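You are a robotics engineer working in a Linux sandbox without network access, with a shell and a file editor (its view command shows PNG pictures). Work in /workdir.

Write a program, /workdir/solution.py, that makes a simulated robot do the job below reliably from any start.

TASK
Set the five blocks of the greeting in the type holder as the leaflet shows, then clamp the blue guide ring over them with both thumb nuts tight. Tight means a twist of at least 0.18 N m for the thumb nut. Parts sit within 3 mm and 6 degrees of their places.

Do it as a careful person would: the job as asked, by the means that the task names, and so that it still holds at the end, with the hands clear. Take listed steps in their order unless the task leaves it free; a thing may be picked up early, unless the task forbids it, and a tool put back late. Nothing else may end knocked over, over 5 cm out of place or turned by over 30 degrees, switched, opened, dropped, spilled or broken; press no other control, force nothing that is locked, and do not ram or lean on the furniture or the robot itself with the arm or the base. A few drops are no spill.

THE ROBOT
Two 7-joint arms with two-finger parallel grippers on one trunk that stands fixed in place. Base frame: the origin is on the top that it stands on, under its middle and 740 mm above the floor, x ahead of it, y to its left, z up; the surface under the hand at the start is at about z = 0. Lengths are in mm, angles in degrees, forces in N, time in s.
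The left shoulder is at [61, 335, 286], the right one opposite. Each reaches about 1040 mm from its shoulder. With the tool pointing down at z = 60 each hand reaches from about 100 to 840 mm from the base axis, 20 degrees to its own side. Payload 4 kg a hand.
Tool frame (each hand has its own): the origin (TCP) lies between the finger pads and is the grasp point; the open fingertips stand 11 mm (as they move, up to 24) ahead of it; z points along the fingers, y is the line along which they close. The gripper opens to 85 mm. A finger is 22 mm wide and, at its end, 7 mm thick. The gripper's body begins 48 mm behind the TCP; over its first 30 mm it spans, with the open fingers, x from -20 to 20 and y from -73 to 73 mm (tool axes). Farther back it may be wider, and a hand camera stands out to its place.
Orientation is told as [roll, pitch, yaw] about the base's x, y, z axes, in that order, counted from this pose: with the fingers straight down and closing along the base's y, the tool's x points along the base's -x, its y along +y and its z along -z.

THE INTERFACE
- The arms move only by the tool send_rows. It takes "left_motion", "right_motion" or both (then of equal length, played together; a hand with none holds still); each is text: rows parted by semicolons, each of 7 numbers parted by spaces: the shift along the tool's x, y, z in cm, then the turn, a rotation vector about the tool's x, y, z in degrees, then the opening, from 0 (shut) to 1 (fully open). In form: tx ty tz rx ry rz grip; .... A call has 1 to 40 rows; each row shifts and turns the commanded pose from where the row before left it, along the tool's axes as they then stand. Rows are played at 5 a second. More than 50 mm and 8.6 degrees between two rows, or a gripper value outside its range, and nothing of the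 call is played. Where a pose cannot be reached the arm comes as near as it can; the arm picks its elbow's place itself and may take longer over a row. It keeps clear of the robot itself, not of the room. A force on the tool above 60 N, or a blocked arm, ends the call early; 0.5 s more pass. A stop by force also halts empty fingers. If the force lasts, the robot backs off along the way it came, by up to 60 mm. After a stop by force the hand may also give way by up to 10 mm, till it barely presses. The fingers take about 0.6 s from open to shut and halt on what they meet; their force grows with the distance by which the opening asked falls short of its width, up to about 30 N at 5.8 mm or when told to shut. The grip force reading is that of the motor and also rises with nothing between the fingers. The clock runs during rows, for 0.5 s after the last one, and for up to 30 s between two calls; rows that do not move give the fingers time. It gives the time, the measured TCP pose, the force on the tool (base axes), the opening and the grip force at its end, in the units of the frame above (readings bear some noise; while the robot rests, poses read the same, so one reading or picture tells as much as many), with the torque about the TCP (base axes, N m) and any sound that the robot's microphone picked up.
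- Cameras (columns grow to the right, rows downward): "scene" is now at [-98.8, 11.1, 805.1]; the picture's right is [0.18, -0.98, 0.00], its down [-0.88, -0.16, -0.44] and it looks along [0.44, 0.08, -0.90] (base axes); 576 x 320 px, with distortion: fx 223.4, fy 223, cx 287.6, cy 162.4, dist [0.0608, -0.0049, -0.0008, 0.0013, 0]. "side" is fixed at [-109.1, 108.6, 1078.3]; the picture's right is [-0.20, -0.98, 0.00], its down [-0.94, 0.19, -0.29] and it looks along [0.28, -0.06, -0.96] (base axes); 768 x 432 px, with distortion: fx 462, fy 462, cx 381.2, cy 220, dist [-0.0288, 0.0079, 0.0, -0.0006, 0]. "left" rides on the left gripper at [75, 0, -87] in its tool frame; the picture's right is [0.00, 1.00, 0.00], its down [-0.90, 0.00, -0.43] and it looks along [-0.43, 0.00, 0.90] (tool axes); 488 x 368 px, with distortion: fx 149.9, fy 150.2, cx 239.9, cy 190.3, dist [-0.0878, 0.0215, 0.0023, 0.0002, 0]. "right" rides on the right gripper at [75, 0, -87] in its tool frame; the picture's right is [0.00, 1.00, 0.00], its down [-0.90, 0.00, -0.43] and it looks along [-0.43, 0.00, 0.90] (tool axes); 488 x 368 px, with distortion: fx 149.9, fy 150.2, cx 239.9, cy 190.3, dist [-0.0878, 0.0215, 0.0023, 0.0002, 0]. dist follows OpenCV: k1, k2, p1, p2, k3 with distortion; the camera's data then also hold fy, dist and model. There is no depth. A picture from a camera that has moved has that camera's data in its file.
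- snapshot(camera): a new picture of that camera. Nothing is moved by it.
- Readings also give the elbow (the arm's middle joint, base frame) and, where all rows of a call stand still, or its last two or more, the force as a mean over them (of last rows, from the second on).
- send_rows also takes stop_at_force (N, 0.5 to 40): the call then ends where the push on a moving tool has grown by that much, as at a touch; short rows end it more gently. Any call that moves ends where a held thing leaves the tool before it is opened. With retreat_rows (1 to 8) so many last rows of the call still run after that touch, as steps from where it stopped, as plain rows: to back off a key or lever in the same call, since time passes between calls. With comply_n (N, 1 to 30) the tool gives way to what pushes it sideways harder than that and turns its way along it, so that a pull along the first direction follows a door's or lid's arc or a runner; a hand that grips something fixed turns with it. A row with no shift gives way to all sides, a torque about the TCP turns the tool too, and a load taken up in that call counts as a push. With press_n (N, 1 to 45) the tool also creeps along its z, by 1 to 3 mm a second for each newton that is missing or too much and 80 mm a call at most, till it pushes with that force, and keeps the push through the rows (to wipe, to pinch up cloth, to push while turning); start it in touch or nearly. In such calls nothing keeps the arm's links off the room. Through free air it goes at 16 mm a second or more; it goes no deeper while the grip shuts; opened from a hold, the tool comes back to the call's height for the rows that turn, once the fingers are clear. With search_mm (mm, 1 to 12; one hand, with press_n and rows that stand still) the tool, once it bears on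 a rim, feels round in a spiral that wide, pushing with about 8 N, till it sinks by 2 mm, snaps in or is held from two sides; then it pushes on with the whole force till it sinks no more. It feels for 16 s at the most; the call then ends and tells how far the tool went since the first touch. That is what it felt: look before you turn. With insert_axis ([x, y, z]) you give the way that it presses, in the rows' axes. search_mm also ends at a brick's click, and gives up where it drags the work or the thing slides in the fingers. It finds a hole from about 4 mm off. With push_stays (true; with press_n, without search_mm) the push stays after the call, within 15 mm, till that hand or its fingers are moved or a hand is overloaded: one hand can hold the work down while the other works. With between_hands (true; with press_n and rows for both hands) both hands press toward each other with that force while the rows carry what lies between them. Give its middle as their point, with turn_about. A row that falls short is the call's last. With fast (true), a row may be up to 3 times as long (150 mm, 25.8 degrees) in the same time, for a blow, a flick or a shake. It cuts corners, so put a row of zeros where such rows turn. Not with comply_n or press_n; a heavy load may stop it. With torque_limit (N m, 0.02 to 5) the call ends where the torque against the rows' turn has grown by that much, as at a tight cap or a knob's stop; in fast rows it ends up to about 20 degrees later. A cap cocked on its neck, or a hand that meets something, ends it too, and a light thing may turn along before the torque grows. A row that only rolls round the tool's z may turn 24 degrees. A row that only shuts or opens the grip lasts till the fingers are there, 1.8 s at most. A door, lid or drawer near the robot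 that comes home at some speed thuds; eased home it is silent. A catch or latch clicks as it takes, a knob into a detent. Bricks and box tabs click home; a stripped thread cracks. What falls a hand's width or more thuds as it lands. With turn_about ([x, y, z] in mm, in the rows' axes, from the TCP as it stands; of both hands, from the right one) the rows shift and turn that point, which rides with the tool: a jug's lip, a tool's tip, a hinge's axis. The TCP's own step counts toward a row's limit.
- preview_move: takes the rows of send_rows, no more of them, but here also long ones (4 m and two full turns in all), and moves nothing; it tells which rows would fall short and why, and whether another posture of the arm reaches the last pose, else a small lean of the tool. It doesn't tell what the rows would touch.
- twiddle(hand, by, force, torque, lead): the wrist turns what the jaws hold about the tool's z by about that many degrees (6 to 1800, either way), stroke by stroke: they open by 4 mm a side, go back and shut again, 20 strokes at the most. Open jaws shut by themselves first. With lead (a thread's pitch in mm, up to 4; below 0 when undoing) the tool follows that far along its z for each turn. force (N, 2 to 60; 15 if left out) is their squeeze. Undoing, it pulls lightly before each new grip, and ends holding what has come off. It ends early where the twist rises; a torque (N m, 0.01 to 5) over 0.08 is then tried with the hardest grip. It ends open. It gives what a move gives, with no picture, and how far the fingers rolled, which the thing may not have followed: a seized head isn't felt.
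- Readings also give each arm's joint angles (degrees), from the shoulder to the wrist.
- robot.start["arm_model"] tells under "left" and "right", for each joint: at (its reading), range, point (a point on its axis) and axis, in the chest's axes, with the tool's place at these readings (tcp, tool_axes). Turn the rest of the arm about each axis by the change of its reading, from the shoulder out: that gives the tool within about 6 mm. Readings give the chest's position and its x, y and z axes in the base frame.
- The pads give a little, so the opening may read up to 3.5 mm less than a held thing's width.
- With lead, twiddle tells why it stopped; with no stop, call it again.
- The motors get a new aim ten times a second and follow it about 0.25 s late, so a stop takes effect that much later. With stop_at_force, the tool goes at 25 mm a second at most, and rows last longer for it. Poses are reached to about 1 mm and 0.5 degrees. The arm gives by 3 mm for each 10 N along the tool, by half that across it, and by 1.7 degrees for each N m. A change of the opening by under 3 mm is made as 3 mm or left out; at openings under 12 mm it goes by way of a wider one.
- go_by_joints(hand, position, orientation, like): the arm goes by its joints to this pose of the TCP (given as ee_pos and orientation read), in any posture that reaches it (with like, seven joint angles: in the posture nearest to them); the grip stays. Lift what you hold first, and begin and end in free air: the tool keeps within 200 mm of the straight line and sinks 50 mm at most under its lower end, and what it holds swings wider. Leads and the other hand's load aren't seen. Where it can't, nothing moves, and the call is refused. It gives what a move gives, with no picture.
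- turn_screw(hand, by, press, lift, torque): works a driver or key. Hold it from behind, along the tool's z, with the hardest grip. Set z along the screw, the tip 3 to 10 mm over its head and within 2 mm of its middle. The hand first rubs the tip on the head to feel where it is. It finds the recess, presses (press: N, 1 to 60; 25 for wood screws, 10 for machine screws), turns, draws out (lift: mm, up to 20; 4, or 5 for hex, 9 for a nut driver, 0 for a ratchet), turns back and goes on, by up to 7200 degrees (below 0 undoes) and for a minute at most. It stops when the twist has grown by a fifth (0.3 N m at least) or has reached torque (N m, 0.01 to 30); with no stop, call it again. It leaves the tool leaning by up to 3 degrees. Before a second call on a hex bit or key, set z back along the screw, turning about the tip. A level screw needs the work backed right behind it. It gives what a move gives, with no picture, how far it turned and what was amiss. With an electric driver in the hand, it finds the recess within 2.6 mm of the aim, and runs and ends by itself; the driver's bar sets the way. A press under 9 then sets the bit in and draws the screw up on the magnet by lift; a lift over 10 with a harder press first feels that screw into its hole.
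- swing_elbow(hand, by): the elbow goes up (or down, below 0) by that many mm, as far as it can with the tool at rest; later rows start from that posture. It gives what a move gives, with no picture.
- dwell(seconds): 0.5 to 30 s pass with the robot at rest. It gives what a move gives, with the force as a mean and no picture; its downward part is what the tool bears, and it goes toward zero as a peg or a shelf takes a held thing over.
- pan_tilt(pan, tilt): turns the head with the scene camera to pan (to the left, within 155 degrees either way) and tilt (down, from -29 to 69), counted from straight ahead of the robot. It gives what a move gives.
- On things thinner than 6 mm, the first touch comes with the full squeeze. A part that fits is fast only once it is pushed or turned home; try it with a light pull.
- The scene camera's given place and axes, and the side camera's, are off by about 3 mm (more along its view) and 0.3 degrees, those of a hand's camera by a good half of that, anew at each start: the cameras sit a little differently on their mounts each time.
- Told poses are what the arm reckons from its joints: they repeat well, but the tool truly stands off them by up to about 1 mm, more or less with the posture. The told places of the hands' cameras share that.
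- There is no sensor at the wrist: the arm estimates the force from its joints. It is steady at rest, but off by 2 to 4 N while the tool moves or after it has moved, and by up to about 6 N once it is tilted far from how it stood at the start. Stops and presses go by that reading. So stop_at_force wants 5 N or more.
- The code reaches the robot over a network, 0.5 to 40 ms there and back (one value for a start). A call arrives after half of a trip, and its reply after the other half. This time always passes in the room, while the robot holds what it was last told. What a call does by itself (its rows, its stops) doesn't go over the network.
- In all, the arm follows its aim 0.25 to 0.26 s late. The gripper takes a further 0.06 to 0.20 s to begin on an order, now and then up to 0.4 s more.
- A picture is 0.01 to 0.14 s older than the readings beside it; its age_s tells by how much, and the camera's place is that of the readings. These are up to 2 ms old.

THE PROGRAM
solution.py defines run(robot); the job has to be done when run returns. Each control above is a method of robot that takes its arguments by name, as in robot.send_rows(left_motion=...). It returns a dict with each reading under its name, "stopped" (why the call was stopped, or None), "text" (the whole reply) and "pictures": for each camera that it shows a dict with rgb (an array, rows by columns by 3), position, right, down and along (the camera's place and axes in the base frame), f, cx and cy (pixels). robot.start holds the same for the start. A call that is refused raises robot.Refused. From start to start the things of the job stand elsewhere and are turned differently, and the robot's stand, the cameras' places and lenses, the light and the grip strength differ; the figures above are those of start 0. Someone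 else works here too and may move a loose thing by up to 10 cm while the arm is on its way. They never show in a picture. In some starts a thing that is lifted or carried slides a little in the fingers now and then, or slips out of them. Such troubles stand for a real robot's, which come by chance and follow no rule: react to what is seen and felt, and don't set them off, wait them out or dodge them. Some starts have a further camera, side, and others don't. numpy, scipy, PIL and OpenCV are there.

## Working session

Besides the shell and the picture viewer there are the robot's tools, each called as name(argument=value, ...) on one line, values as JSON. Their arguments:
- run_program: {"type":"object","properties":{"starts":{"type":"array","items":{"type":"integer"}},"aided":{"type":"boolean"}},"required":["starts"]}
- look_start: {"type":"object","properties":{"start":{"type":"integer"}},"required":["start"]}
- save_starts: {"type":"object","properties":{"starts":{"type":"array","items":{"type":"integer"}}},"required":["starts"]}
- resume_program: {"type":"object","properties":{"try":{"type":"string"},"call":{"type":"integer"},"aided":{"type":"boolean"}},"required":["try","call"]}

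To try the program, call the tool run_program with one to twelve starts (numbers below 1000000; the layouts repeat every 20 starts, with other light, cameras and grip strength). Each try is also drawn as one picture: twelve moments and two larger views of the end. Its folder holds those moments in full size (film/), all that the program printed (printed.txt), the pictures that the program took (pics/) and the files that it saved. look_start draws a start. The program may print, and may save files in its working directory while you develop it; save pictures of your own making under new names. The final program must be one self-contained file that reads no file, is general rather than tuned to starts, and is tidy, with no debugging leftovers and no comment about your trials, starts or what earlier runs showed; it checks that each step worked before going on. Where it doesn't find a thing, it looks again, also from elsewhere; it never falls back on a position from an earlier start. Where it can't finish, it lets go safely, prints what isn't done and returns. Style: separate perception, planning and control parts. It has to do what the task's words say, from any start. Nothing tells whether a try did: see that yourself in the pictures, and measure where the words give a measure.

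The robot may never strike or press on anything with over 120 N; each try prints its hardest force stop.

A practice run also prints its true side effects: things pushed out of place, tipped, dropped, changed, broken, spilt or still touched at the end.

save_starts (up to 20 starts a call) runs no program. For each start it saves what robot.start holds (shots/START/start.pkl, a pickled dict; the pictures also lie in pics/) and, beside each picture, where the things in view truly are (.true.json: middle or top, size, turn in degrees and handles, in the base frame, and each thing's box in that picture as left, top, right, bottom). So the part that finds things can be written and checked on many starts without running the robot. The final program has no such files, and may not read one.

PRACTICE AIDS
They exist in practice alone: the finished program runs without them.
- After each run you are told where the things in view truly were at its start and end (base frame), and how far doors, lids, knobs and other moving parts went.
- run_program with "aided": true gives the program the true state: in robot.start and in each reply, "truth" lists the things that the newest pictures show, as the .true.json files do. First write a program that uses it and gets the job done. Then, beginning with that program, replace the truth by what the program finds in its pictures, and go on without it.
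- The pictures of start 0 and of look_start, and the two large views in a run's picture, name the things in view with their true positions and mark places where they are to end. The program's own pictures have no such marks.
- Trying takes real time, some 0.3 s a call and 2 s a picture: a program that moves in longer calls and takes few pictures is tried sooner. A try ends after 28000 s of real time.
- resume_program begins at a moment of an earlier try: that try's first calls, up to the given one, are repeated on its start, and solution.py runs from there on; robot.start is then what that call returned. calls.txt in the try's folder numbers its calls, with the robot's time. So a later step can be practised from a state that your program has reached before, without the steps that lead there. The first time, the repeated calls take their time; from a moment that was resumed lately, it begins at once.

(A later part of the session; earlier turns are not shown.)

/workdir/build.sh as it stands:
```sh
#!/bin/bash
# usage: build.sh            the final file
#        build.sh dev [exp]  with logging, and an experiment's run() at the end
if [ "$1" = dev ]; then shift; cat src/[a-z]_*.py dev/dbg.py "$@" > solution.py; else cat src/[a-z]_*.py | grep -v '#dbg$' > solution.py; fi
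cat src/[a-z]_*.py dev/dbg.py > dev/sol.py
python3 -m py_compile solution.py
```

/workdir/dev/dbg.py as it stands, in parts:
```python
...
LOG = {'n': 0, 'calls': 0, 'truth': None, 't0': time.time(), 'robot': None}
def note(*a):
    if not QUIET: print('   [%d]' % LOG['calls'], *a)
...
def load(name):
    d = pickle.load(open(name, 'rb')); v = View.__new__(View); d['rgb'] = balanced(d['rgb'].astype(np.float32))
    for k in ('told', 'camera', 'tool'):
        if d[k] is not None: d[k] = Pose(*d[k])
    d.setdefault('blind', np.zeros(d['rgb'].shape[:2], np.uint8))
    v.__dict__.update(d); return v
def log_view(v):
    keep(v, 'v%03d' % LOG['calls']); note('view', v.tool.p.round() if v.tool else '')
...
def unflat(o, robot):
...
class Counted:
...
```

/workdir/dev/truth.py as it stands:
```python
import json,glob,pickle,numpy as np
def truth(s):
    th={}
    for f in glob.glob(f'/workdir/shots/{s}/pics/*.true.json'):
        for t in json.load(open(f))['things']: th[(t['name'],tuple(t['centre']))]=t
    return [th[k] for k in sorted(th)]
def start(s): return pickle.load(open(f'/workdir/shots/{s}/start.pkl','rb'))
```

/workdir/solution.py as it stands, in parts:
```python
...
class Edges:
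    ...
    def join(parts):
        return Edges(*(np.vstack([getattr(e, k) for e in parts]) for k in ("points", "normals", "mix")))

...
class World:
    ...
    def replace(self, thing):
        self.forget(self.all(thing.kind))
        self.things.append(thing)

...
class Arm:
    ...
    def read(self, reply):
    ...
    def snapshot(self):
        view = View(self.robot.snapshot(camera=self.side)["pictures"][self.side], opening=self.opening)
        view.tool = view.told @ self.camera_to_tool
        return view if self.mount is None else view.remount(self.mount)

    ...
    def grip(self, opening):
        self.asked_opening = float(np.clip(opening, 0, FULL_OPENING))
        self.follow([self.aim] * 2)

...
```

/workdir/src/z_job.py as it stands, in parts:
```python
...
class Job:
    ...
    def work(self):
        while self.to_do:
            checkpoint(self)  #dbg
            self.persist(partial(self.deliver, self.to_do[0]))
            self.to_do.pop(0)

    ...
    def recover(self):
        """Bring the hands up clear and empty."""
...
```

```bash
cd /workdir && cat src/n_cell.py src/o_skills.py
```

```text
# ======================================================================================
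# Control: both arms and the cameras
# ======================================================================================

IN_HAND = {"ring": np.array([3.0, 3.0, 3.0, 3.0, 3.0, 3.0]), "nut": np.array([3.0, 1.0, 0.02, 0.01, 0.01, 0.01])}
BLOCK_IN_HAND = np.array([3.0, 1.0, 0.02, 0.01, 0.01, 1.0])


class Cell:
    """Lets one arm work while the other is out of the way, and keeps the picture of the world fresh."""

    def __init__(self, robot):
        self.robot = robot
        self.arms = {side: Arm(robot, side) for side in ARM_AXIS}
        self.fixed_cameras = [name for name in robot.start["pictures"] if name not in ARM_AXIS]
        self.head = robot.start["head pan, tilt"]
        self.world = None
        self.last_side = None

    def fixed_views(self):
        return [View(self.robot.snapshot(camera=name)["pictures"][name]) for name in self.fixed_cameras]

    def head_views(self):
        """Pictures of the scene camera with the head turned to both sides."""
        for pan in (self.head[0] + 30, self.head[0] - 30):
            self.robot.pan_tilt(pan=float(pan), tilt=60.0)
            yield View(self.robot.snapshot(camera="scene")["pictures"]["scene"])
        self.robot.pan_tilt(pan=float(self.head[0]), tilt=float(min(self.head[1], 68.9)))

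    def find_room(self):
        views = [View(picture) for picture in self.robot.start["pictures"].values()]
        leaflet = find_leaflet(views) or find_leaflet(views + list(self.head_views()))
        if leaflet is None:
            raise GiveUp("the leaflet is not to be seen")
        self.world = World(leaflet)
        for view in views:
            self.world.observe_table(view)

    def obstacles(self, arm):
        return solids(self.world) + self.arms[other(arm.side)].solids()

    def travel(self, arm, goals):
        """Go to the first of the poses that there is a way to."""
        return any(arm.travel(goal, self.obstacles(arm)) for goal in itertools.islice(goals, 6))

    def park(self, arm):
        if not arm.parked:
            arm.parked = self.travel(arm, parking_poses(arm.side, arm.aim, arm.wrist, self.world))

    def use(self, side):
        self.park(self.arms[other(side)])
        self.last_side = side
        return self.arms[side]

    def look(self, arm):
        view = arm.snapshot()
        log_view(view)  #dbg
        if arm.load:
            view.hide([(view.tool @ arm.load.hold)(points) for points in hulls(arm.load.kind)])
        self.world.observe(view, arm.load and arm.load.kind)
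        return view

    def overview(self, wide=False):
        for arm in self.arms.values():
            self.park(arm)
        for view in self.fixed_views() + (list(self.head_views()) if wide else []):
            self.world.observe(view)

    def inspect(self, point, side=None, wrist=None):
        """Take a close picture of a point, with the hand that is at work if that one gets there. Gives the view, or None."""
        nearest = min(ARM_AXIS, key=lambda s: abs(apart(point, ARM_AXIS[s]) - 450))
        first = self.last_side or nearest
        for name in [side] if side else (first, other(first)):
            arm = self.arms[name]
            poses = list(itertools.islice(viewpoints(name, arm.aim, arm.wrist, point, self.world, wanted=wrist), 40))
            if poses and not arm.load and arm.asked_opening < 40:
                arm.grip(FULL_OPENING)
            if poses and self.travel(self.use(name), poses[::7]):
                return self.look(arm)
        return None

    def sweep(self):
        """Close pictures of all the table in front of the leaflet."""
        for depth, sign in ((90, 1), (260, -1), (430, 1)):
            for along in np.linspace(-380, 380, 5) * sign:
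                point = self.world.leaflet((along, -depth, 0))
                if self.world.on_table(point, 0.0):
                    self.inspect(point)
                    yield

    def follow_hints(self, found, visits):
        """Look closely at the things that have only been seen from afar, the likeliest first."""
        while not found():
            hints = [t for t in self.world.things if t.view is None and t.kind != "rest" and not t.placed and t.visits < visits]
            if not hints:
                return
            here = self.arms[self.last_side].pose.p if self.last_side else self.world.leaflet.p
            hint = min(hints, key=lambda t: t.visits + apart(t.pose.p, here) / 500 + apart(t.pose.p, self.world.leaflet.p) // 600
                       - min(t.sureness, 1.5) - {"holder": 4, "ring": 1.5}.get(t.kind, 0))
            hint.visits += 1
            note("hint", hint.kind, hint.pose.p.round(), hint.visits, round(hint.sureness, 2))  #dbg
            self.inspect(hint.pose.p, wrist=(None, 100, -100, 0)[(hint.visits - 1) % 4])

    def search(self, found, what):
        """Look, from ever more places, till `found` is true."""
        self.follow_hints(found, 2)
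        for visits, wide in ((3, False), (4, True)):
            if not found():
                self.overview(wide)
                self.follow_hints(found, visits)
        for _ in self.sweep() if not found() else ():
            self.follow_hints(found, 1)
            if found():
                return
        if not found():
            raise GiveUp(f"{what} not found")

    def find(self, kind):
        """A loose thing of this kind that has been measured from close by."""
        def measured():
            return [thing for thing in self.world.all(kind) if thing.view is not None]

        self.search(measured, kind)
        return measured()[0]

    def calibrate(self, arm):
        """Learn how the camera sits on the hand from three views of the holder."""
        for _ in range(3):
            wrists = (100, 0, -100) if arm.wrist > 0 else (-100, 0, 100)
            views = [self.inspect(self.find("holder").pose.p, arm.side, wrist) for wrist in wrists]
            views = [view for view in views if view is not None]
            if len(views) > 1:
                mount, fit = fit_mount(views, holder_shape, on_floor(self.world.holder.pose))
                note("mount", mount, ps(fit.pose), round(fit.share, 2), fit.count)  #dbg
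                if fit.share > 0.65 and np.abs(mount[:3]).max() < 7:
                    arm.mount = mount
                    self.world.move_holder(fit.pose, views[-1])
                    return
        raise GiveUp("the holder could not be measured")


# ======================================================================================
# Control: taking things and setting them down
# ======================================================================================

def hover(arm, tool, opening):
    """The pose above this one at which the hand and its load pass over everything."""
    return raised(tool, opening, SAFE_HEIGHT, arm.load_points)


def lift_clear(arm):
    height = SAFE_HEIGHT - lowest_point(arm.aim, arm.opening, arm.load_points)
    if height > 0:
        arm.through(arm.aim.shifted(UP * min(height, 10.0)), step=4.0)
        arm.rise(max(height - 10.0, 0.0))


def measure_load(arm, view):
    """Where the held thing is in the hand according to a picture, or None if it is not to be made out."""
    kind, expected = arm.load.kind, view.tool @ arm.load.hold
    if kind == "ring":
        fit = fit_edges([view.uncovered()], ring_shape, expected, IN_HAND[kind])
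        pose, good = fit.pose, fit.share > 0.6 and fit.count > 50
    else:
        pose, misfit = fit_part(view, kind, expected, IN_HAND.get(kind, BLOCK_IN_HAND), (True, True), view.tool.R)
        good = misfit < 1.5 * GOOD_MISFIT
    note("in hand", kind, arm.load.hold.step_to(view.tool.inverse() @ pose).round(2), round(fit.share if kind == "ring" else misfit, 3))  #dbg
    return view.tool.inverse() @ pose if good else None


def take(cell, arm, thing, grasp):
    """From above a thing, go down and grip it."""
    tool = thing.pose @ grasp.tool
    arm.through(hover(arm, tool, grasp.opening))
    if arm.lower(arm.aim.p[2] - tool.p[2], 0.0) and arm.pose.p[2] > tool.p[2] + 1.0:
        raise Setback(f"the fingers met something over the {thing.kind}")
    if abs(arm.pose.p[2] - tool.p[2]) > 0.7 and thing.kind == "lovely":
        arm.settle(tool, tries=1)
    arm.grip(0.0)
    note("grip", thing.kind, arm.opening, tool.step_to(arm.pose).round(1))  #dbg
    if not -2.5 < arm.opening - grasp.width < 1.2:
        arm.grip(grasp.opening)
        raise Setback(f"the grip on the {thing.kind} is not as wide as it should be")
    held = arm.pose @ grasp.tool.inverse()
    held = Pose.level((*held.p[:2], thing.pose.p[2]), held.yaw)
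    arm.load = Load(thing.kind, grasp, arm.pose.inverse() @ held)
    if thing.kind != "holder":
        cell.world.forget([thing])
        arm.load.hold = measure_load(arm, arm.snapshot()) or arm.load.hold


def release(arm):
    """Open the fingers and go up. Gives the pose in which the thing was let go."""
    pose = arm.pose @ arm.load.hold
    arm.grip(arm.load.grasp.release)
    arm.load = None
    lift_clear(arm)
    return pose


def check_grip(arm):
    if arm.opening < arm.load.grasp.width - 3.0:
        raise Setback(f"the {arm.load.kind} has left the fingers")


def set_down(cell, arm, targets):
    """Put the held thing on the table, in the first of these poses that can be reached and is seen to be free."""
    kind, grasp = arm.load.kind, arm.load.grasp
    for target in itertools.islice(targets, 8):
        tool = target @ arm.load.hold.inverse()
        if not cell.travel(arm, [hover(arm, tool, arm.opening)]):
            continue
        cell.look(arm)
        obstacles = solids(cell.world)
        if is_free(cell.world, kind, target, obstacles, 4.0) and can_lower(arm.side, tool, grasp.release, obstacles):
            check_grip(arm)
            arm.lower(arm.aim.p[2] - tool.p[2] + 3.0, 12.0)
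            note("set down", kind, (arm.pose.p[2] - tool.p[2]).round(1))  #dbg
            pose = release(arm)
            cell.world.things.append(Thing(kind, Pose.level((*pose.p[:2], target.p[2]), pose.yaw)))
            cell.look(arm)
            return
    raise Setback(f"no place to set the {kind} down")


def slide_holder(cell, arm, move):
    holder = cell.world.holder
    take(cell, arm, holder, move.grasp)
    arm.through(move.target @ move.grasp.tool, step=4.0, angle=1.5)
    lag = arm.aim.step_to(arm.pose)
    arm.through(arm.aim.nudged(lag * [1, 1, 0, 0, 0, 1]))
    cell.world.move_holder(release(arm), None, 0.0)
    cell.look(arm)


# ======================================================================================
# Control: putting things into their seats
# ======================================================================================

PUSH = 1.3                  # how far the hand is sent past a wall, to bring a block against it
PECKS = [(0, 0), (0.6, 0), (-0.6, 0), (0, 0.6), (0, -0.6), (0.9, 0.9), (-0.9, -0.9), (0.9, -0.9), (-0.9, 0.9)]


def bring_to_holder(cell, arm, seat):
    """Carry the load over its seat, and measure it and the holder in one picture. The seat is in the holder's frame."""
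    world, load = cell.world, arm.load
    for _ in range(3):
        before = world.holder.pose
        tool = before @ seat @ load.hold.inverse()
        ahead = tool.R[:, 0] * [-1, -1, 0]
        if not cell.travel(arm, (hover(arm, tool, arm.opening).shifted(ahead * by) for by in (35.0, 15.0, 0.0))):
            raise Setback("no way to the holder")
        view = cell.look(arm)
        check_grip(arm)
        if world.holder.view is not view:
            cell.inspect(world.holder.pose.p, arm.side)
        if world.holder.view is None:
            break
        if apart(before.p, world.holder.pose.p) < 8 and abs(wrap(before.yaw - world.holder.pose.yaw)) < 5:
            hold = measure_load(arm, view)
            if hold is None or load.kind != "ring" and np.linalg.norm(hold.p - load.hold.p) > 1.2:
                raise Setback(f"the {load.kind} has slid in the fingers")
            load.hold = hold
            if not can_seat(arm.side, load.kind, world.holder.pose @ seat, load.grasp, round_holder(world)):
                break
            return
    raise Setback("the holder is not where it can be filled")


class Slot:
    """Tool poses that put the held block at a shift from its slot, with its foot at a height."""

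    def __init__(self, arm, holder):
        self.arm, self.hold = arm, arm.load.hold
        self.origin = holder @ Pose((*SLOTS[arm.load.kind], BLOCK_HEIGHT / 2))

    def block(self, x, y, height):
        return self.origin @ Pose((x, y, height))

    def __call__(self, x, y, height):
        return self.block(x, y, height) @ self.hold.inverse()

    @property
    def height(self):
        return self.origin.inverse()((self.arm.pose @ self.hold).p)[2]

    def shift(self, x, y, z=0.0):
        return self.arm.aim.shifted(self.origin.R @ [x, y, z])

    def lower_to(self, height, slow=8.0):
        self.arm.lower(self.height - height, slow)
        note("height", round(self.height, 1), self.origin.inverse()((self.arm.pose @ self.hold).p).round(1))  #dbg
        return self.height


def seat_outer_block(arm, slot):
    """A block of the top or bottom row goes in with room to spare, and is then pushed into its corner."""
    first, outward = SLOTS[arm.load.kind][0] < 0, np.sign(SLOTS[arm.load.kind][1])
    x, y = 2.0 if first else 1.5, -2.0 * outward
    along, across = -(x + POCKET_PLAY + PUSH), outward * (POCKET_PLAY + PUSH) - y
    arm.through(slot(x, y, SAFE_HEIGHT))
    arm.settle(slot(x, y, POCKET_FLOOR + BLOCK_HEIGHT + 3), 0.8, 2)
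    if not first:
        if slot.lower_to(PLATE_TOP + 2.5, 0.0) > PLATE_TOP + 5:
            raise Setback("a block caught on its neighbour")
        arm.through(slot.shift(along, 0), step=1.0)
        along = 0.3
    if slot.lower_to(POCKET_FLOOR - 2.5, 6.0) > POCKET_FLOOR + 3.5:
        raise Setback("a block caught on the pocket's rim")
    arm.through(slot.shift(0, 0, 1.0), slot.shift(along, across, 1.0), step=1.0)
    note("pushed", slot.origin.inverse()((arm.pose @ slot.hold).p).round(1), arm.reply[arm.side + "_wrist_force"])  #dbg
    release(arm)


def seat_last_block(cell, arm, slot):
    """The middle row fills the gap: it is worked in edge first, let go when it is in the pocket, and pressed down."""
    tops, spare = POCKET_FLOOR + BLOCK_HEIGHT, 3.0
    sign = wedge_sides(arm.side, slot.block(0, 0, POCKET_FLOOR), arm.load.grasp, round_holder(cell.world))[0]

    def tilted(y, height):
        return wedged(slot.block(0, sign * y, height), sign) @ slot.hold.inverse()

    arm.through(slot(0, 0, SAFE_HEIGHT), tilted(POCKET_PLAY - spare, tops + 12), angle=4.0)
    arm.settle(tilted(POCKET_PLAY - spare, tops + 3), 0.6)
    start = arm.pose.p[2]
    felt = arm.lower(8.5)
    depth = start - arm.pose.p[2] - 3
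    note("wedge", felt, round(depth, 1))  #dbg
    if depth < 0.5:
        raise Setback("the last block finds no gap")
    offset = tilted(POCKET_PLAY - spare, tops - depth).step_to(arm.aim)
    height = tops - depth + (0.8 if felt else 3.0)
    arm.through(*(pose.nudged(offset) for pose in (tilted(POCKET_PLAY - spare, height), tilted(POCKET_PLAY + 1.0, height))), step=1.0)
    turning = [wedged(slot.block(0, sign * (POCKET_PLAY + 1.0), height), sign, share) @ slot.hold.inverse() for share in np.linspace(0.9, 0, 10)]
    arm.follow([pose.nudged(offset) for pose in turning])
    note("upright", slot.origin.inverse()((arm.pose @ slot.hold).p).round(1), arm.reply[arm.side + "_wrist_force"])  #dbg
    if slot.lower_to(tops - 7) > tops - 5:
        raise Setback("the last block caught on its neighbours")
    above = slot.shift(0, -sign * (POCKET_PLAY + 1.0), PLATE_TOP + 1.5 - slot.height)
    for x in (0.0, 0.6, -0.6, 1.2, -1.2, 0.3, -0.3, 1.8, -1.8):
        start = above.shifted(slot.origin.R[:, 0] * x)
        arm.through(start.shifted(UP * 4), start, step=3.0)
        if slot.lower_to(PLATE_TOP - 2.2) < PLATE_TOP - 1.3:
            break
    else:
        raise Setback("the last block caught on the pocket's rim")
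    release(arm)


def press_block(arm, slot_pose):
    """Press on the middle of a block with shut fingers. Gives the height of its face."""
    yaw = arm.aim.yaw_and_lean()[0]
    arm.grip(0.0)
    arm.through(Pose.tool((*slot_pose.p[:2], SAFE_HEIGHT - 12 + finger_reach(0.0)), yaw))
    arm.lower(SAFE_HEIGHT - 12 - POCKET_FLOOR - BLOCK_HEIGHT + 2.5, 15.0, 8.0)
    face = arm.pose.p[2] - finger_reach(0.0)
    note("pressed", round(face, 1))  #dbg
    lift_clear(arm)
    return face


def peck(arm, tool, above, depth, needed):
    """Come down over a seat at one small shift after another, till the load goes on by `needed`."""
    arm.through(hover(arm, tool, arm.opening))
    arm.settle(tool.shifted(UP * above), 0.35, 4)
    centre = arm.aim
    for count, (x, y) in enumerate(PECKS):
        if count:
            start = centre.shifted(tool.R @ [x, y, 0] * [1, 1, 0])
            arm.through(arm.aim.shifted(UP * (centre.p[2] + 3 - arm.aim.p[2])), start.shifted(UP * 3), start, step=4.0)
        arm.lower(depth, depth)
        note("peck", (x, y), tool.step_to(arm.pose).round(1))  #dbg
        if centre.p[2] - arm.pose.p[2] > needed:
            return True
    return False


def seat_ring(arm, target):
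    tool = target @ arm.load.hold.inverse()
    above = STUD_TOP - COLLAR_TOP + 2.5
    if not peck(arm, tool, above, above + 2.0, 8.0):
        raise Setback("the ring does not go onto the studs")
    for x, y in PECKS[1:]:
        if arm.pose.p[2] - tool.p[2] < 2.2:
            break
        start = tool.shifted(UP * 7 + tool.R @ [x, y, 0] * [1, 1, 0])
        arm.through(start, step=3.0)
        arm.lower(9.0)
        note("wiggle", (x, y), tool.step_to(arm.pose).round(1))  #dbg
    else:
        raise Setback("the ring does not go down over the blocks")
    release(arm)


def start_nut(arm, target):
    tool = target @ arm.load.hold.inverse()
    above = STUD_TOP - COLLAR_TOP - RING_THICK + 2.5
    if not peck(arm, tool, above, above, 7.0):
        raise Setback("the nut does not go onto its stud")


def tighten(arm, lowest):
    """Turn the nut between the fingers down till the twist rises. `lowest` is the height of the hand on a seated nut."""
    arm.load = None
    for _ in range(4):
        arm.read(arm.robot.twiddle(hand=arm.side, by=1800, lead=THREAD_PITCH, torque=TIGHT_TORQUE))
        arm.aim, arm.asked_opening = arm.pose, arm.opening
        note("twiddle", arm.stopped, round(arm.pose.p[2] - lowest, 1), arm.opening, arm.reply["t"])  #dbg
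        if arm.stopped:
            break
    tight = "torque asked for" in arm.stopped and arm.pose.p[2] - lowest < 2.5
    arm.grip(2 * NUT_RADIUS + 13)
    lift_clear(arm)
    return tight
```

```bash
cd /workdir && cat src/z_job.py dev/dbg.py dev/rp.py dev/pv.py dev/pz.py; ls runs/011_start0 | head -20; head -30 runs/011_start0/calls.txt
```

```text
# ======================================================================================
# The job
# ======================================================================================

ATTEMPTS = 12


class Job:
    def __init__(self, robot):
        self.cell = Cell(robot)
        self.main = None
        self.to_do = [*SLOTS, "ring", "nut", "nut"]

    @property
    def world(self):
        return self.cell.world

    def run(self):
        self.cell.find_room()
        self.persist(self.prepare)
        self.work()

    def work(self):
        while self.to_do:
            checkpoint(self)  #dbg
            self.persist(partial(self.deliver, self.to_do[0]))
            self.to_do.pop(0)

    def persist(self, step):
        """Repeat a step till it says that it is done, and clear up after each setback."""
        for _ in range(ATTEMPTS):
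            try:
                self.recover()
                if step():
                    return
            except Setback as setback:
                print("Trying again:", setback)
        raise GiveUp("too many setbacks")

    def prepare(self):
        """Find all the things, and choose the arm that fills the holder and the way round that the greeting stands."""
        def all_seen():
            return all(sum(t.view is not None for t in self.world.all(kind)) >= (2 if kind == "nut" else 1) for kind in ("holder", *self.to_do))

        self.cell.overview()
        self.cell.search(all_seen, "a part")
        holder = self.world.holder
        options = [(side, holder.pose @ Pose.level((0, 0, 0), yaw)) for side in ARM_AXIS for yaw in (0, 180)]
        self.main, holder.pose = min(options, key=lambda option: burden(*option, self.world))
        report(self.world)  #dbg
        return True

    def ready_holder(self):
        """See to it that the main arm can work in the holder, and that it measures well."""
        for _ in range(4):
            if is_workable(self.main, self.cell.find("holder").pose, self.world):
                break
            move = holder_slide(self.main, self.main, self.world) or holder_slide(other(self.main), self.main, self.world)
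            if move is None:
                raise GiveUp("the holder stands where no hand can fill it")
            arm = self.cell.use(move.side)
            holder = self.approach(arm, self.world.holder, move.grasp)
            if holder:
                slide_holder(self.cell, arm, move)
        if self.cell.arms[self.main].mount is None:
            self.cell.calibrate(self.cell.use(self.main))

    def approach(self, arm, thing, grasp):
        """Bring the open hand over a thing and look. Gives the thing if it still lies as planned."""
        planned = thing.pose
        arm.grip(grasp.opening)
        if not self.cell.travel(arm, [hover(arm, planned @ grasp.tool, grasp.opening)]):
            raise Setback(f"no way to the {thing.kind}")
        view = self.cell.look(arm)
        for found in self.world.all(thing.kind):
            if found.view is not view and found is thing:
                view = self.cell.inspect(thing.pose.p, arm.side)
        for found in self.world.all(thing.kind):
            turned = 0.0 if thing.kind == "nut" else wrap(found.pose.yaw - planned.yaw)
            if found.view is view and apart(found.pose.p, planned.p) < 8 and abs(turned) < 8:
                clear = can_lower(arm.side, found.pose @ grasp.tool, grasp.opening, solids(self.world, [found]))
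                return found if clear else None
        if thing in self.world.things and thing.view is not view:
            thing.view = None
        return None

    def deliver(self, kind):
        """One move of a thing toward its seat. Tells whether it is there."""
        self.ready_holder()
        self.cell.find(kind)
        things = [thing for thing in self.world.all(kind) if thing.view is not None]
        moves = [(thing, move) for thing in things for move in [next_move(self.main, thing, self.world)] if move]
        if not moves:
            raise GiveUp(f"no hand can take the {kind} where it lies")
        thing, move = max(moves, key=lambda option: option[1].final)
        note("move", kind, move.side, move.final, ps(thing.pose), ps(move.target))  #dbg
        seat = self.world.holder.pose.inverse() @ move.target
        arm = self.cell.use(move.side)
        thing = self.approach(arm, thing, move.grasp)
        if thing is None:
            return False
        take(self.cell, arm, thing, move.grasp)
        lift_clear(arm)
        check_grip(arm)
        if not move.final:
            set_down(self.cell, arm, itertools.chain([move.target], drop_off(arm.side, kind, move.grasp, move.target.p, self.world)))
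            return False
        bring_to_holder(self.cell, arm, seat)
        self.seat(arm, kind, seat)
        self.world.things.append(Thing(kind, self.world.holder.pose @ seat, placed=True))
        self.cell.look(arm)
        return True

    def seat(self, arm, kind, seat):
        target = self.world.holder.pose @ seat
        if kind == "nut":
            lowest = (target @ arm.load.hold.inverse()).p[2]
            start_nut(arm, target)
            if not tighten(arm, lowest):
                raise GiveUp("a nut does not come tight")
        elif kind == "ring":
            seat_ring(arm, target)
        elif kind == "lovely":
            seat_last_block(self.cell, arm, Slot(arm, self.world.holder.pose))
            if press_block(arm, target) > POCKET_FLOOR + BLOCK_HEIGHT + 2.0:
                raise GiveUp("the last block does not go down")
        else:
            seat_outer_block(arm, Slot(arm, self.world.holder.pose))

    def recover(self):
        """Bring the hands up clear and empty."""
        for arm in self.cell.arms.values():
            if arm.load and arm.load.kind == "holder":
                release(arm)
            if arm.load and arm.opening < arm.load.grasp.width - 3.0:
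                self.world.things.append(Thing("unknown", Pose(arm.pose.p * [1, 1, 0]), sureness=2.0))
                arm.load = None
            lift_clear(arm)
            if arm.load:
                set_down(self.cell, arm, drop_off(arm.side, arm.load.kind, arm.load.grasp, arm.pose.p, self.world))


def run(robot):
    job = Job(robot)
    try:
        job.run()
    except GiveUp as trouble:
        print(f"Not done: {', '.join(job.to_do)} ({trouble})")
        if job.world:
            job.recover()
    else:
        print("Done: the greeting is set, and the ring is clamped with both nuts tight.")


import pickle, time
np.set_printoptions(suppress=True, linewidth=200, precision=2)
QUIET = []
LOG = {'n': 0, 'calls': 0, 'truth': None, 't0': time.time(), 'robot': None}
def note(*a):
    if not QUIET: print('   [%d]' % LOG['calls'], *a)
def show(a, tag=''):
    r = a.reply; e = a.aim.step_to(a.pose)
    print('%-8s' % tag, a.pose.p.round(1), 'err', e.round(1), 'F', r[a.side+'_wrist_force'], 'w', a.opening, 'q', r[a.side+'_joint angles'], (a.stopped or '')[:90], r['t'])
def packed(v):
    d = dict(v.__dict__); d['rgb'] = d['rgb'].astype(np.float16); d.pop('masks', None)
    for k in ('told', 'camera', 'tool'):
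        if d[k] is not None: d[k] = (d[k].p, d[k].R)
    return d
def keep(v, name):
    pickle.dump(packed(v), open(name+'.pkl', 'wb')); return v
def load(name):
    d = pickle.load(open(name, 'rb')); v = View.__new__(View); d['rgb'] = balanced(d['rgb'].astype(np.float32))
    for k in ('told', 'camera', 'tool'):
        if d[k] is not None: d[k] = Pose(*d[k])
    d.setdefault('blind', np.zeros(d['rgb'].shape[:2], np.uint8))
    v.__dict__.update(d); return v
def log_view(v):
    keep(v, 'v%03d' % LOG['calls']); note('view', v.tool.p.round() if v.tool else '')
def true(r, name):
    t = [t for t in r['truth'] if t['name'].startswith({'a': 'shortest', 'nut': 'thumb', 'ring': 'guide', 'holder': 'type h', 'rest': 'ring rest'}.get(name, name))]
    return [Pose.level(x['centre'], x['yaw']) for x in t]
def ps(P): return '%s yaw %.2f tilt %.2f' % (P.p.round(2), P.yaw, P.tilt)
def report(world):
    note('leaflet', ps(world.leaflet))
    for t in world.things: note('thing', t.kind, ps(t.pose), t.view is not None, round(t.sureness, 2))
def flat(o):
    if isinstance(o, Pose): return ('Pose', o.p, o.R)
    if isinstance(o, View): return ('View',)
    if isinstance(o, (Thing, World, Arm, Load, Grasp, Cell, Job)): return ('obj', type(o).__name__, {k: flat(v) for k, v in o.__dict__.items() if k not in ('robot', 'reply')})
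    if isinstance(o, list): return [flat(v) for v in o]
    if isinstance(o, dict): return {k: flat(v) for k, v in o.items()}
    return o
def unflat(o, robot):
    if isinstance(o, tuple) and o and isinstance(o[0], str):
        if o[0] == 'Pose': return Pose(*o[1:])
        if o[0] == 'View': return View.__new__(View)
        if o[0] == 'obj':
            x = globals()[o[1]].__new__(globals()[o[1]]); x.__dict__.update({k: unflat(v, robot) for k, v in o[2].items()})
            if o[1] in ('Arm', 'Cell'): x.robot = robot
            return x
    if isinstance(o, list): return [unflat(v, robot) for v in o]
    if isinstance(o, dict): return {k: unflat(v, robot) for k, v in o.items()}
    return o
def checkpoint(job):
    pickle.dump(flat(job), open('cp%03d.pkl' % LOG['calls'], 'wb')); print('== checkpoint', LOG['calls'], job.to_do[:1], 'real %.0f' % (time.time()-LOG['t0']))
class Counted:
    def __init__(self, robot): self.robot = robot; self.start = robot.start; self.Refused = robot.Refused
    def __getattr__(self, name):
        f = getattr(self.robot, name)
        def call(**k):
            LOG['calls'] += 1
            r = f(**k)
            if r.get('stopped') and "row's line" not in r['stopped']: note('STOP', r['stopped'][:200])
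            for key in r:
                if 'sound' in key or 'hear' in key or 'micro' in key: note('SOUND', key, r[key])
            return r
        return call
plain_run = run
def run(robot):
    plain_run(Counted(robot))
from sol import *
import glob,json,sys,os
from PIL import Image
def pic(f):
    d=json.load(open(f[:-4]+'.json')); d['rgb']=np.array(Image.open(f).convert('RGB')); return d
def fixed(d): return [(f,View(pic(f))) for f in sorted(glob.glob(d+'/pics/*_s*.png'))]
if __name__=='__main__':
    d=glob.glob('runs/%s*'%sys.argv[1])[0]
    F=fixed(d); w=World(find_leaflet([v for f,v in F[:2]]))
    for f,v in F[:2]: w.observe_table(v)
    for f,v in F[2:4]:
        print(f); w.observe(v); report(w)
    for n in sys.argv[2:]:
        print('view',n); before=set(map(id,w.things)); w.observe(load(f'{d}/v{int(n):03d}.pkl'))
        for t in w.things:
            if id(t) not in before: print('      NEW',t.kind,ps(t.pose),t.radius)
from sol import *
from vis import *
import sys
run_=sys.argv[1]; ims=[]
import glob
d=glob.glob('runs/%s*'%run_)[0]
for n in sys.argv[2:]:
    v=load(f'{d}/v{int(n):03d}.pkl'); im=np.clip(v.rgb*1.15,0,255).astype(np.uint8).copy(); cv2.putText(im,n,(5,20),0,0.6,(255,255,0),1); ims.append(im)
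save(grid(ims,3))
from sol import *
from vis import *
import sys,glob
# pz.py run n:u,v,half ...   (u,v default: the TCP)
d=glob.glob('runs/%s*'%sys.argv[1])[0]; ims=[]
for a in sys.argv[2:]:
    n,*r=a.split(':'); v=load(f'{d}/v{int(n):03d}.pkl')
    if r: u,w,h=map(int,r[0].split(','))
    else: u,w=v.project(v.tool([0,0,24])).astype(int); h=60
    im=np.clip(np.pad(v.rgb,((200,200),(200,200),(0,0)))*1.2,0,255).astype(np.uint8)[w+200-h:w+200+h,u+200-h:u+200+h]
    im=up(im,360/(2*h)); cv2.putText(im,n,(5,20),0,0.6,(255,255,0),1); ims.append(im)
save(grid(ims,4))
calls.txt
cp162.pkl
cp223.pkl
cp339.pkl
cp382.pkl
film
film.png
pics
printed.txt
solution.py
v009.pkl
v012.pkl
v015.pkl
v018.pkl
v021.pkl
v024.pkl
v027.pkl
v030.pkl
v033.pkl
v036.pkl
1 0.7 s preview_move
2 4.2 s send_rows
3 4.3 s preview_move
4 9.8 s send_rows
5 9.8 s snapshot
6 9.8 s snapshot
7 10.2 s preview_move
8 17.4 s send_rows
9 17.4 s snapshot
10 17.6 s preview_move
11 19.8 s send_rows
12 19.8 s snapshot
13 20.4 s preview_move
14 23.9 s send_rows
15 23.9 s snapshot
16 24.6 s preview_move
17 26.5 s send_rows
18 26.5 s snapshot
19 26.7 s preview_move
20 29.6 s send_rows
21 29.7 s snapshot
22 30.2 s preview_move
23 31.7 s send_rows
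24 31.7 s snapshot
25 32.0 s preview_move
26 34.5 s send_rows
27 34.5 s snapshot
28 35.1 s preview_move
29 36.8 s send_rows
30 36.8 s snapshot
```

```bash
cd /workdir && tail -5 runs/011_start0/calls.txt; wc -l runs/011_start0/calls.txt; grep -n "checkpoint" runs/011_start0/printed.txt; sed -n 160,165p runs/011_start0/calls.txt; tail -30 runs/011_start0/printed.txt; cat dev/vis.py; cat dev/t7.py; ls shots/0 shots/0/pics
```

```text
596 983.5 s preview_move
597 986.8 s send_rows
598 986.8 s snapshot
599 988.9 s send_rows
600 989.8 s send_rows
600 runs/011_start0/calls.txt
274:== checkpoint 162 ['a'] real 302
341:== checkpoint 223 ['have'] real 375
454:== checkpoint 339 ['heart'] real 531
502:== checkpoint 382 ['day'] real 603
160 289.5 s preview_move
161 291.0 s send_rows
162 291.0 s snapshot
163 292.6 s preview_move
164 294.7 s send_rows
165 294.7 s snapshot
   [589] track nut [-0.9  0.2  0. ] 0.333
   [589] identify [390.  15.  12.] 717 [('a', 0.239), ('nut', 0.087)]
   [589] hint unknown [208. 208.  12.] 1 1.44
   [592] view [176. 190.  63.]
   [592] holder fit [252.64 109.29  -1.52] yaw 101.38 tilt 0.36 0.81 148 31
   [592] track lovely [-1.4 -1.2  2.9] 0.208
   [592] track heart [  0.9  -1.3 -15. ] 0.308
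   [592] identify [202. 255.  12.] 1073 [('lovely', 0.091), ('heart', 0.287)]
   [592] sureness lovely 0.4
   [592] identify [307.  84.  12.] 1259 [('heart', 0.118), ('day', 0.187)]
   [592] sureness heart 0.55
   [592] identify [307.  84.  12.] 1259 [('heart', 0.118), ('day', 0.187)]
   [592] sureness heart 0.55
   [592] identify [307.  84.  12.] 1259 [('heart', 0.118), ('day', 0.187)]
   [592] sureness heart 0.55
   [592] hint ring [264. -95.  18.] 1 0.0
   [595] view [227. -98.  64.]
   [595] holder fit [253.1  107.8   -1.78] yaw 101.26 tilt 0.37 0.76 81 17
   [595] ring fit [268.17 -83.4   41.53] yaw -108.40 tilt 2.40 0.06 9
   [595] ring fit [ 266.93 -140.73   14.73] yaw 79.03 tilt 0.67 0.99 169
   [595] hint unknown [300. 100.  12.] 1 0.42
   [598] view [265.  91.  64.]
   [598] holder fit [252.9  108.55  -2.55] yaw 101.29 tilt 0.33 0.92 98 15
   [598] holder fit [252.98 108.6   -2.29] yaw 101.52 tilt 0.03 0.93 99 15
   [598] track nut [ 0.4  0.9 -0. ] 0.314
   [598] track heart [0.4 2.3 5. ] 0.259
   [598] identify [389.  23.  12.] 646 [('a', 0.275), ('nut', 0.078)]
   [598] identify [296.  97.  12.] 871 [('day', 0.153), ('heart', 0.159)]
   [598] sureness day 0.14
Not done: day, lovely, ring, nut, nut (no hand can take the day where it lies)
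import pickle,numpy as np,cv2
np.set_printoptions(suppress=True, linewidth=200, precision=2)
def L(p): return pickle.load(open(p,'rb'))
def up(im,f): return cv2.resize(np.ascontiguousarray(im),None,fx=f,fy=f,interpolation=cv2.INTER_CUBIC)
def grid(ims,n):
    h=max(i.shape[0] for i in ims); w=max(i.shape[1] for i in ims)
    ims=[np.pad(i,((0,h-i.shape[0]+2),(0,w-i.shape[1]+2),(0,0))) for i in ims]
    ims=ims+[ims[0]*0]*(-len(ims)%n)
    return np.vstack([np.hstack(ims[i:i+n]) for i in range(0,len(ims),n)])
def save(im,name='dev/v.png'): cv2.imwrite(name,np.ascontiguousarray(im[:,:,::-1]))
def proj(d,P):
    Q=(np.asarray(P,float)-d['position'])@np.array([d['right'],d['down'],d['along']]).T
    x,y=Q[...,0]/Q[...,2],Q[...,1]/Q[...,2]; k1,k2,p1,p2,k3=d['dist']; r=x*x+y*y; g=1+k1*r+k2*r*r+k3*r**3
    return np.stack([d['cx']+d['f']*(x*g+2*p1*x*y+p2*(r+2*x*x)), d['cy']+d['fy']*(y*g+p1*(r+2*y*y)+2*p2*x*y)],-1)
def ortho(d,c,yaw,w,h,z,res):
    a=np.radians(yaw); U,V=np.meshgrid(np.arange(-w/2,w/2,res)+res/2,-(np.arange(-h/2,h/2,res)+res/2))
    P=np.stack([c[0]+U*np.cos(a)-V*np.sin(a),c[1]+U*np.sin(a)+V*np.cos(a),U*0+z],-1)
    m=proj(d,P).astype(np.float32); return cv2.remap(d['rgb'],m[...,0],m[...,1],cv2.INTER_CUBIC)
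from sol import *
from truth import truth, start
import time,sys
def true_world(s):
    T=truth(s); g=lambda n:[Pose.level(t['centre'],t['yaw']) for t in T if n in t['name']]
    w=World(g('leaflet')[0]@Pose([0,-96.5,-133]))
    S=start(s)
    for c,p in S['pictures'].items():
        w.table |= ndimage.binary_opening(View(p).mask_at("table", table_map(20.0)) > 0.9, np.ones((3, 3)))
    w.table = ndimage.binary_closing(w.table, np.ones((5,5)))
    def add(k,p,z): p.p[2]=z; w.things.append(Thing(k,p))
    add('holder',g('holder')[0],0); add('ring',g('guide')[0],18); add('rest',g('rest')[0],0)
    for k in SLOTS: add(k,g({'a':'shortest'}.get(k,k))[0],11.5)
    for p in g('nut'): add('nut',Pose(p.p),7.5)
    return w
if __name__=='__main__':
  for s in map(int,sys.argv[1:]) if sys.argv[1:] else range(20):
    w=true_world(s); t=time.time()
    opts=sorted((burden(side,w.holder.pose@Pose.level((0,0,0),k),w),side,k) for side in ARM_AXIS for k in (0,180))
    _,main,k=opts[0]; w.holder.pose=w.holder.pose@Pose.level((0,0,0),k)
    out='%2d %s %s t%.1f'%(s,main,[(round(b,1),sd[0]) for b,sd,_ in opts],time.time()-t)
    if not is_workable(main,w.holder.pose,w):
        t=time.time(); m=holder_slide(main,main,w) or holder_slide(other(main),main,w)
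        if m: out+=' SLIDE %s %s t%.1f'%(m.side[0],w.holder.pose.step_to(m.target)[[0,1,5]].round(),time.time()-t); w.holder.pose=m.target
        else: out+=' NO SLIDE'; print(out); continue
    for kind in (*SLOTS,'ring','nut','nut'):
        th=w.one(kind); t=time.time(); out+=' | '+kind
        for i in range(3):
            m=next_move(main,th,w)
            if m is None: out+=' NONE'; break
            lean=np.linalg.norm(m.grasp.tool.yaw_and_lean()[1])
            if not m.final: out+=' R(%s,%d,w%d)'%(m.side[0],lean,m.grasp.width)
            elif lean>1: out+=' lean%d'%lean
            th.pose=m.target
            if m.final: break
        th.placed=True
        if time.time()-t>1: out+=' t%.1f'%(time.time()-t)
    print(out,flush=True)
shots/0:
pics
start.pkl

shots/0/pics:
000_left.json
000_left.png
000_left.true.json
000_right.json
000_right.png
000_right.true.json
000_scene.json
000_scene.png
000_scene.true.json
000_side.json
000_side.png
000_side.true.json
```

View /workdir/runs/011_start0/film.png

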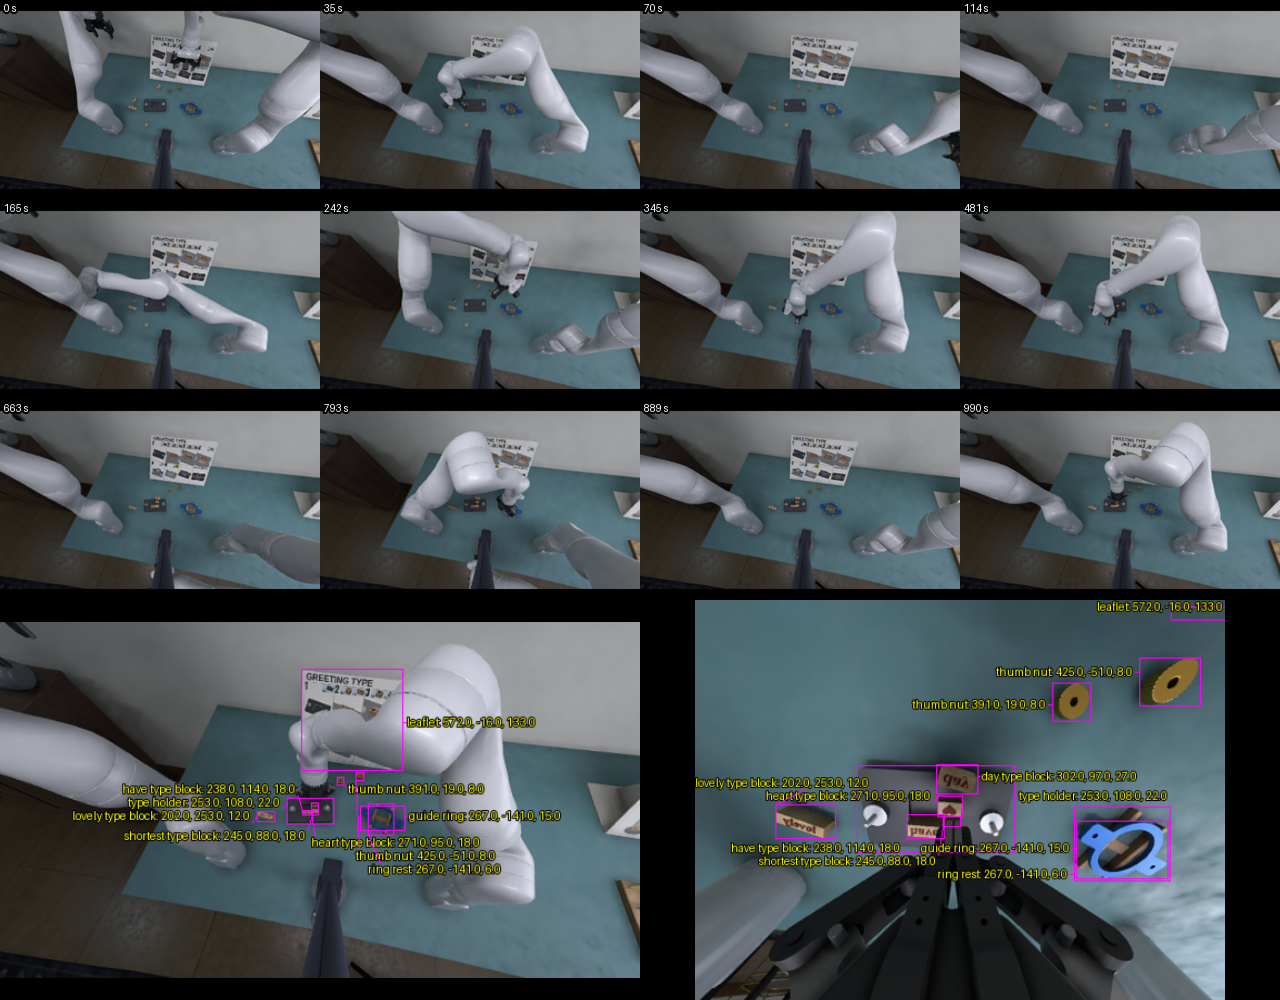

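```bash
cd /workdir && cp -r src backup/src_$(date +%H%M) && cat >> dev/dbg.py <<'EOF'
def peek(arm, tag=''):
    v = arm.snapshot(); log_view(v); note('peek', tag, arm.opening, arm.reply[arm.side + '_wrist_force'])
EOF
cat > dev/mkresume.py <<'EOF'
# mkresume.py RUN CALL [exp.py] : builds solution.py that goes on from a checkpoint
import sys,glob,base64,subprocess,zlib
d=glob.glob('runs/%s*'%sys.argv[1])[0]; n=int(sys.argv[2])
data=base64.b64encode(zlib.compress(open(f'{d}/cp{n:03d}.pkl','rb').read())).decode()
extra=open(sys.argv[3]).read() if len(sys.argv)>3 else 'def go_on(job):\n    conclude(job, job.work)\n'
open('dev/_resume.py','w').write(f'''
import base64, zlib
{extra}
def run(robot):
    LOG['calls'] = {n}
    robot = Counted(robot)
    job = unflat(pickle.loads(zlib.decompress(base64.b64decode("{data}"))), robot)
    for arm in job.cell.arms.values(): arm.read(robot.start)
    go_on(job)
''')
subprocess.run(['./build.sh','dev','dev/_resume.py'],check=True)
print('resume', d.split('/')[-1], n)
EOF
python3 - <<'EOF'
import re
p='src/z_job.py'; s=open(p).read()
s=s[:s.index('def run(robot):')]+'''def conclude(job, work):
    try:
        work()
    except GiveUp as trouble:
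        print(f"Not done: {', '.join(job.to_do)} ({trouble})")
        if job.world:
            job.recover()
    else:
        print("Done: the greeting is set, and the ring is clamped with both nuts tight.")


def run(robot):
    job = Job(robot)
    conclude(job, job.run)
'''
open(p,'w').write(s)
p='src/o_skills.py'; s=open(p).read()
s=s.replace('''    pose = arm.pose @ arm.load.hold
    arm.grip(arm.load.grasp.release)
''','''    pose = arm.pose @ arm.load.hold
    peek(arm, "before release")  #dbg
    arm.grip(arm.load.grasp.release)
    peek(arm, "after release")  #dbg
''')
open(p,'w').write(s)
EOF
./build.sh dev; python3 dev/t7.py 1 2 3
```

```text
 1 left [(1.3, 'l'), (1.3, 'l'), (2.8, 'r'), (3.8, 'r')] t0.4 | a | have R(l,12,w36) | heart | day | lovely | ring | nut | nut
 2 left [(0.1, 'l'), (0.1, 'l'), (5.2, 'r'), (6.2, 'r')] t0.4 | a | have | heart | day | lovely | ring | nut | nut
 3 right [(3.5, 'r'), (4.5, 'r'), (5.5, 'l'), (6.5, 'l')] t0.4 | a | have R(r,12,w36) | heart R(r,12,w14) | day R(r,12,w31) | lovely | ring | nut | nut
```

run_program(starts=[1], aided=true)

```text
start 1: the program ran to its end; ended at 687 s after 276 calls; force stops 0; side effects: none; picture: runs/012_start1/film.png
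truly, at the start (base frame, mm): type holder middle [411.0, 166.0, 22.0], turned -35.0 degrees; have type block middle [281.0, 279.0, 12.0], turned -104.0 degrees; shortest type block middle [358.0, 447.0, 12.0], turned 132.0 degrees; day type block middle [287.0, 441.0, 12.0], turned 174.0 degrees; heart type block middle [379.0, 294.0, 12.0], turned 141.0 degrees; lovely type block middle [259.0, 137.0, 12.0], turned -179.0 degrees; guide ring middle [163.0, -46.0, 15.0], turned -160.0 degrees; thumb nut middle [377.0, 3.0, 8.0], turned 41.0 degrees; thumb nut middle [297.0, 69.0, 8.0], turned 45.0 degrees; leaflet middle [513.0, -72.0, 133.0], turned -132.0 degrees; ring rest middle [163.0, -46.0, 6.0], turned -160.0 degrees
truly, at the end (base frame, mm): type holder middle [411.0, 167.0, 22.0], turned -35.0 degrees; have type block middle [396.0, 160.0, 18.0], turned 145.0 degrees; shortest type block middle [418.0, 144.0, 18.0], turned 145.0 degrees; day type block middle [410.0, 184.0, 18.0], turned 145.0 degrees; heart type block middle [432.0, 169.0, 18.0], turned 145.0 degrees; lovely type block middle [411.0, 167.0, 18.0], turned 145.0 degrees; guide ring middle [412.0, 167.0, 28.0], turned -35.0 degrees; thumb nut middle [362.0, 201.0, 38.0], turned 31.0 degrees; thumb nut middle [460.0, 132.0, 38.0], turned 24.0 degrees; leaflet middle [513.0, -72.0, 133.0], turned -132.0 degrees; ring rest middle [163.0, -46.0, 6.0], turned -160.0 degrees
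1.0
   [213] settle [-0.12  0.32  0.06 -0.2   0.01 -0.02]
   [214] peck (0, 0) [-0.2 -0.3 -0.8 -0.3 -0.2  0.1]
   [215] view [391. 135.  46.]
   [215] peek before release 11.2 [-0.1, 0.0, 1.4]
   [217] view [391. 134.  46.]
   [217] peek after release 15.7 [-1.3, -0.4, 2.2]
   [220] view [391. 135.  80.]
   [220] holder fit [412.39 167.     0.06] yaw 144.99 tilt 0.02 0.78 62 34
   [220] track nut [ 0.3 -0.2 -0. ] 0.059
== checkpoint 220 ['nut'] real 370
   [220] move nut left True [233.91  71.06   7.51] yaw -0.00 tilt 0.01 [461.54 132.57  37.55] yaw 9.99 tilt 0.02
   [224] view [235.  71.  77.]
   [224] holder fit [412.52 166.1   -0.09] yaw 145.26 tilt 0.01 0.65 39 20
   [224] track nut [ 0.7 -0.   0. ] 0.057
   [227] grip nut 25.2 [-0.3  0.1 -0.5  0.3  0.  -0. ]
   [228] in hand nut [ 0.24 -0.16  0.01 -0.    0.    0.  ] 0.124
   [233] view [433. 153.  81.]
   [233] holder fit [411.78 167.1    0.12] yaw 145.22 tilt 0.01 0.71 44 27
   [233] track nut [-0.2  0.1 -0. ] 0.06
   [236] view [381. 182.  65.]
   [236] holder fit [411.79 166.96   0.14] yaw 145.16 tilt 0.00 0.94 58 39
   [236] in hand nut [-0.4   0.38  0.01  0.    0.   -0.  ] 0.118
   [241] settle [ 0.2  -0.23 -0.26  0.08 -0.05 -0.24]
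   [243] peck (0, 0) [-0.3 -0.2  6.7 -0.1  0.2  0.2]
   [244] twiddle  3.9 38.4 354.9
   [245] twiddle  2.4 38.4 426.5
   [246] STOP the twist at the wrist rose to the torque asked for
   [246] twiddle the twist at the wrist rose to the torque asked for 0.7 38.4 464.8
   [250] view [460. 133.  77.]
   [250] holder fit [411.83 166.41   0.21] yaw 145.13 tilt 0.02 0.99 70 43
   [250] track nut [-0.8  1.1  0. ] 0.072
== checkpoint 250 ['nut'] real 643
   [250] move nut left True [376.56   5.54   7.52] yaw -0.00 tilt 0.01 [362.6  200.7   37.71] yaw 10.13 tilt 0.02
   [254] view [377.   6.  77.]
   [254] track nut [ 1.5 -2.4 -0. ] 0.058
   [257] grip nut 26.0 [-0.2  0.  -0.1 -0.1  0.1  0. ]
   [258] in hand nut [-0.1   0.13  0.03  0.    0.    0.  ] 0.102
   [263] view [335. 222.  81.]
   [263] holder fit [411.67 166.4    0.14] yaw 145.20 tilt 0.00 0.97 61 44
   [263] in hand nut [0.07 0.09 0.03 0.   0.   0.  ] 0.119
   [268] settle [ 0.69 -0.65 -0.53 -0.19 -0.1   0.2 ]
   [270] peck (0, 0) [-0.1 -0.4  6.6  0.1  0.1 -0.2]
   [271] twiddle  4.8 38.9 560.5
   [272] twiddle  3.4 39.5 632.4
   [273] STOP the twist at the wrist rose to the torque asked for
   [273] twiddle the twist at the wrist rose to the torque asked for 3.3 39.2 683.6
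Not done: nut (a nut does not come tight)
```

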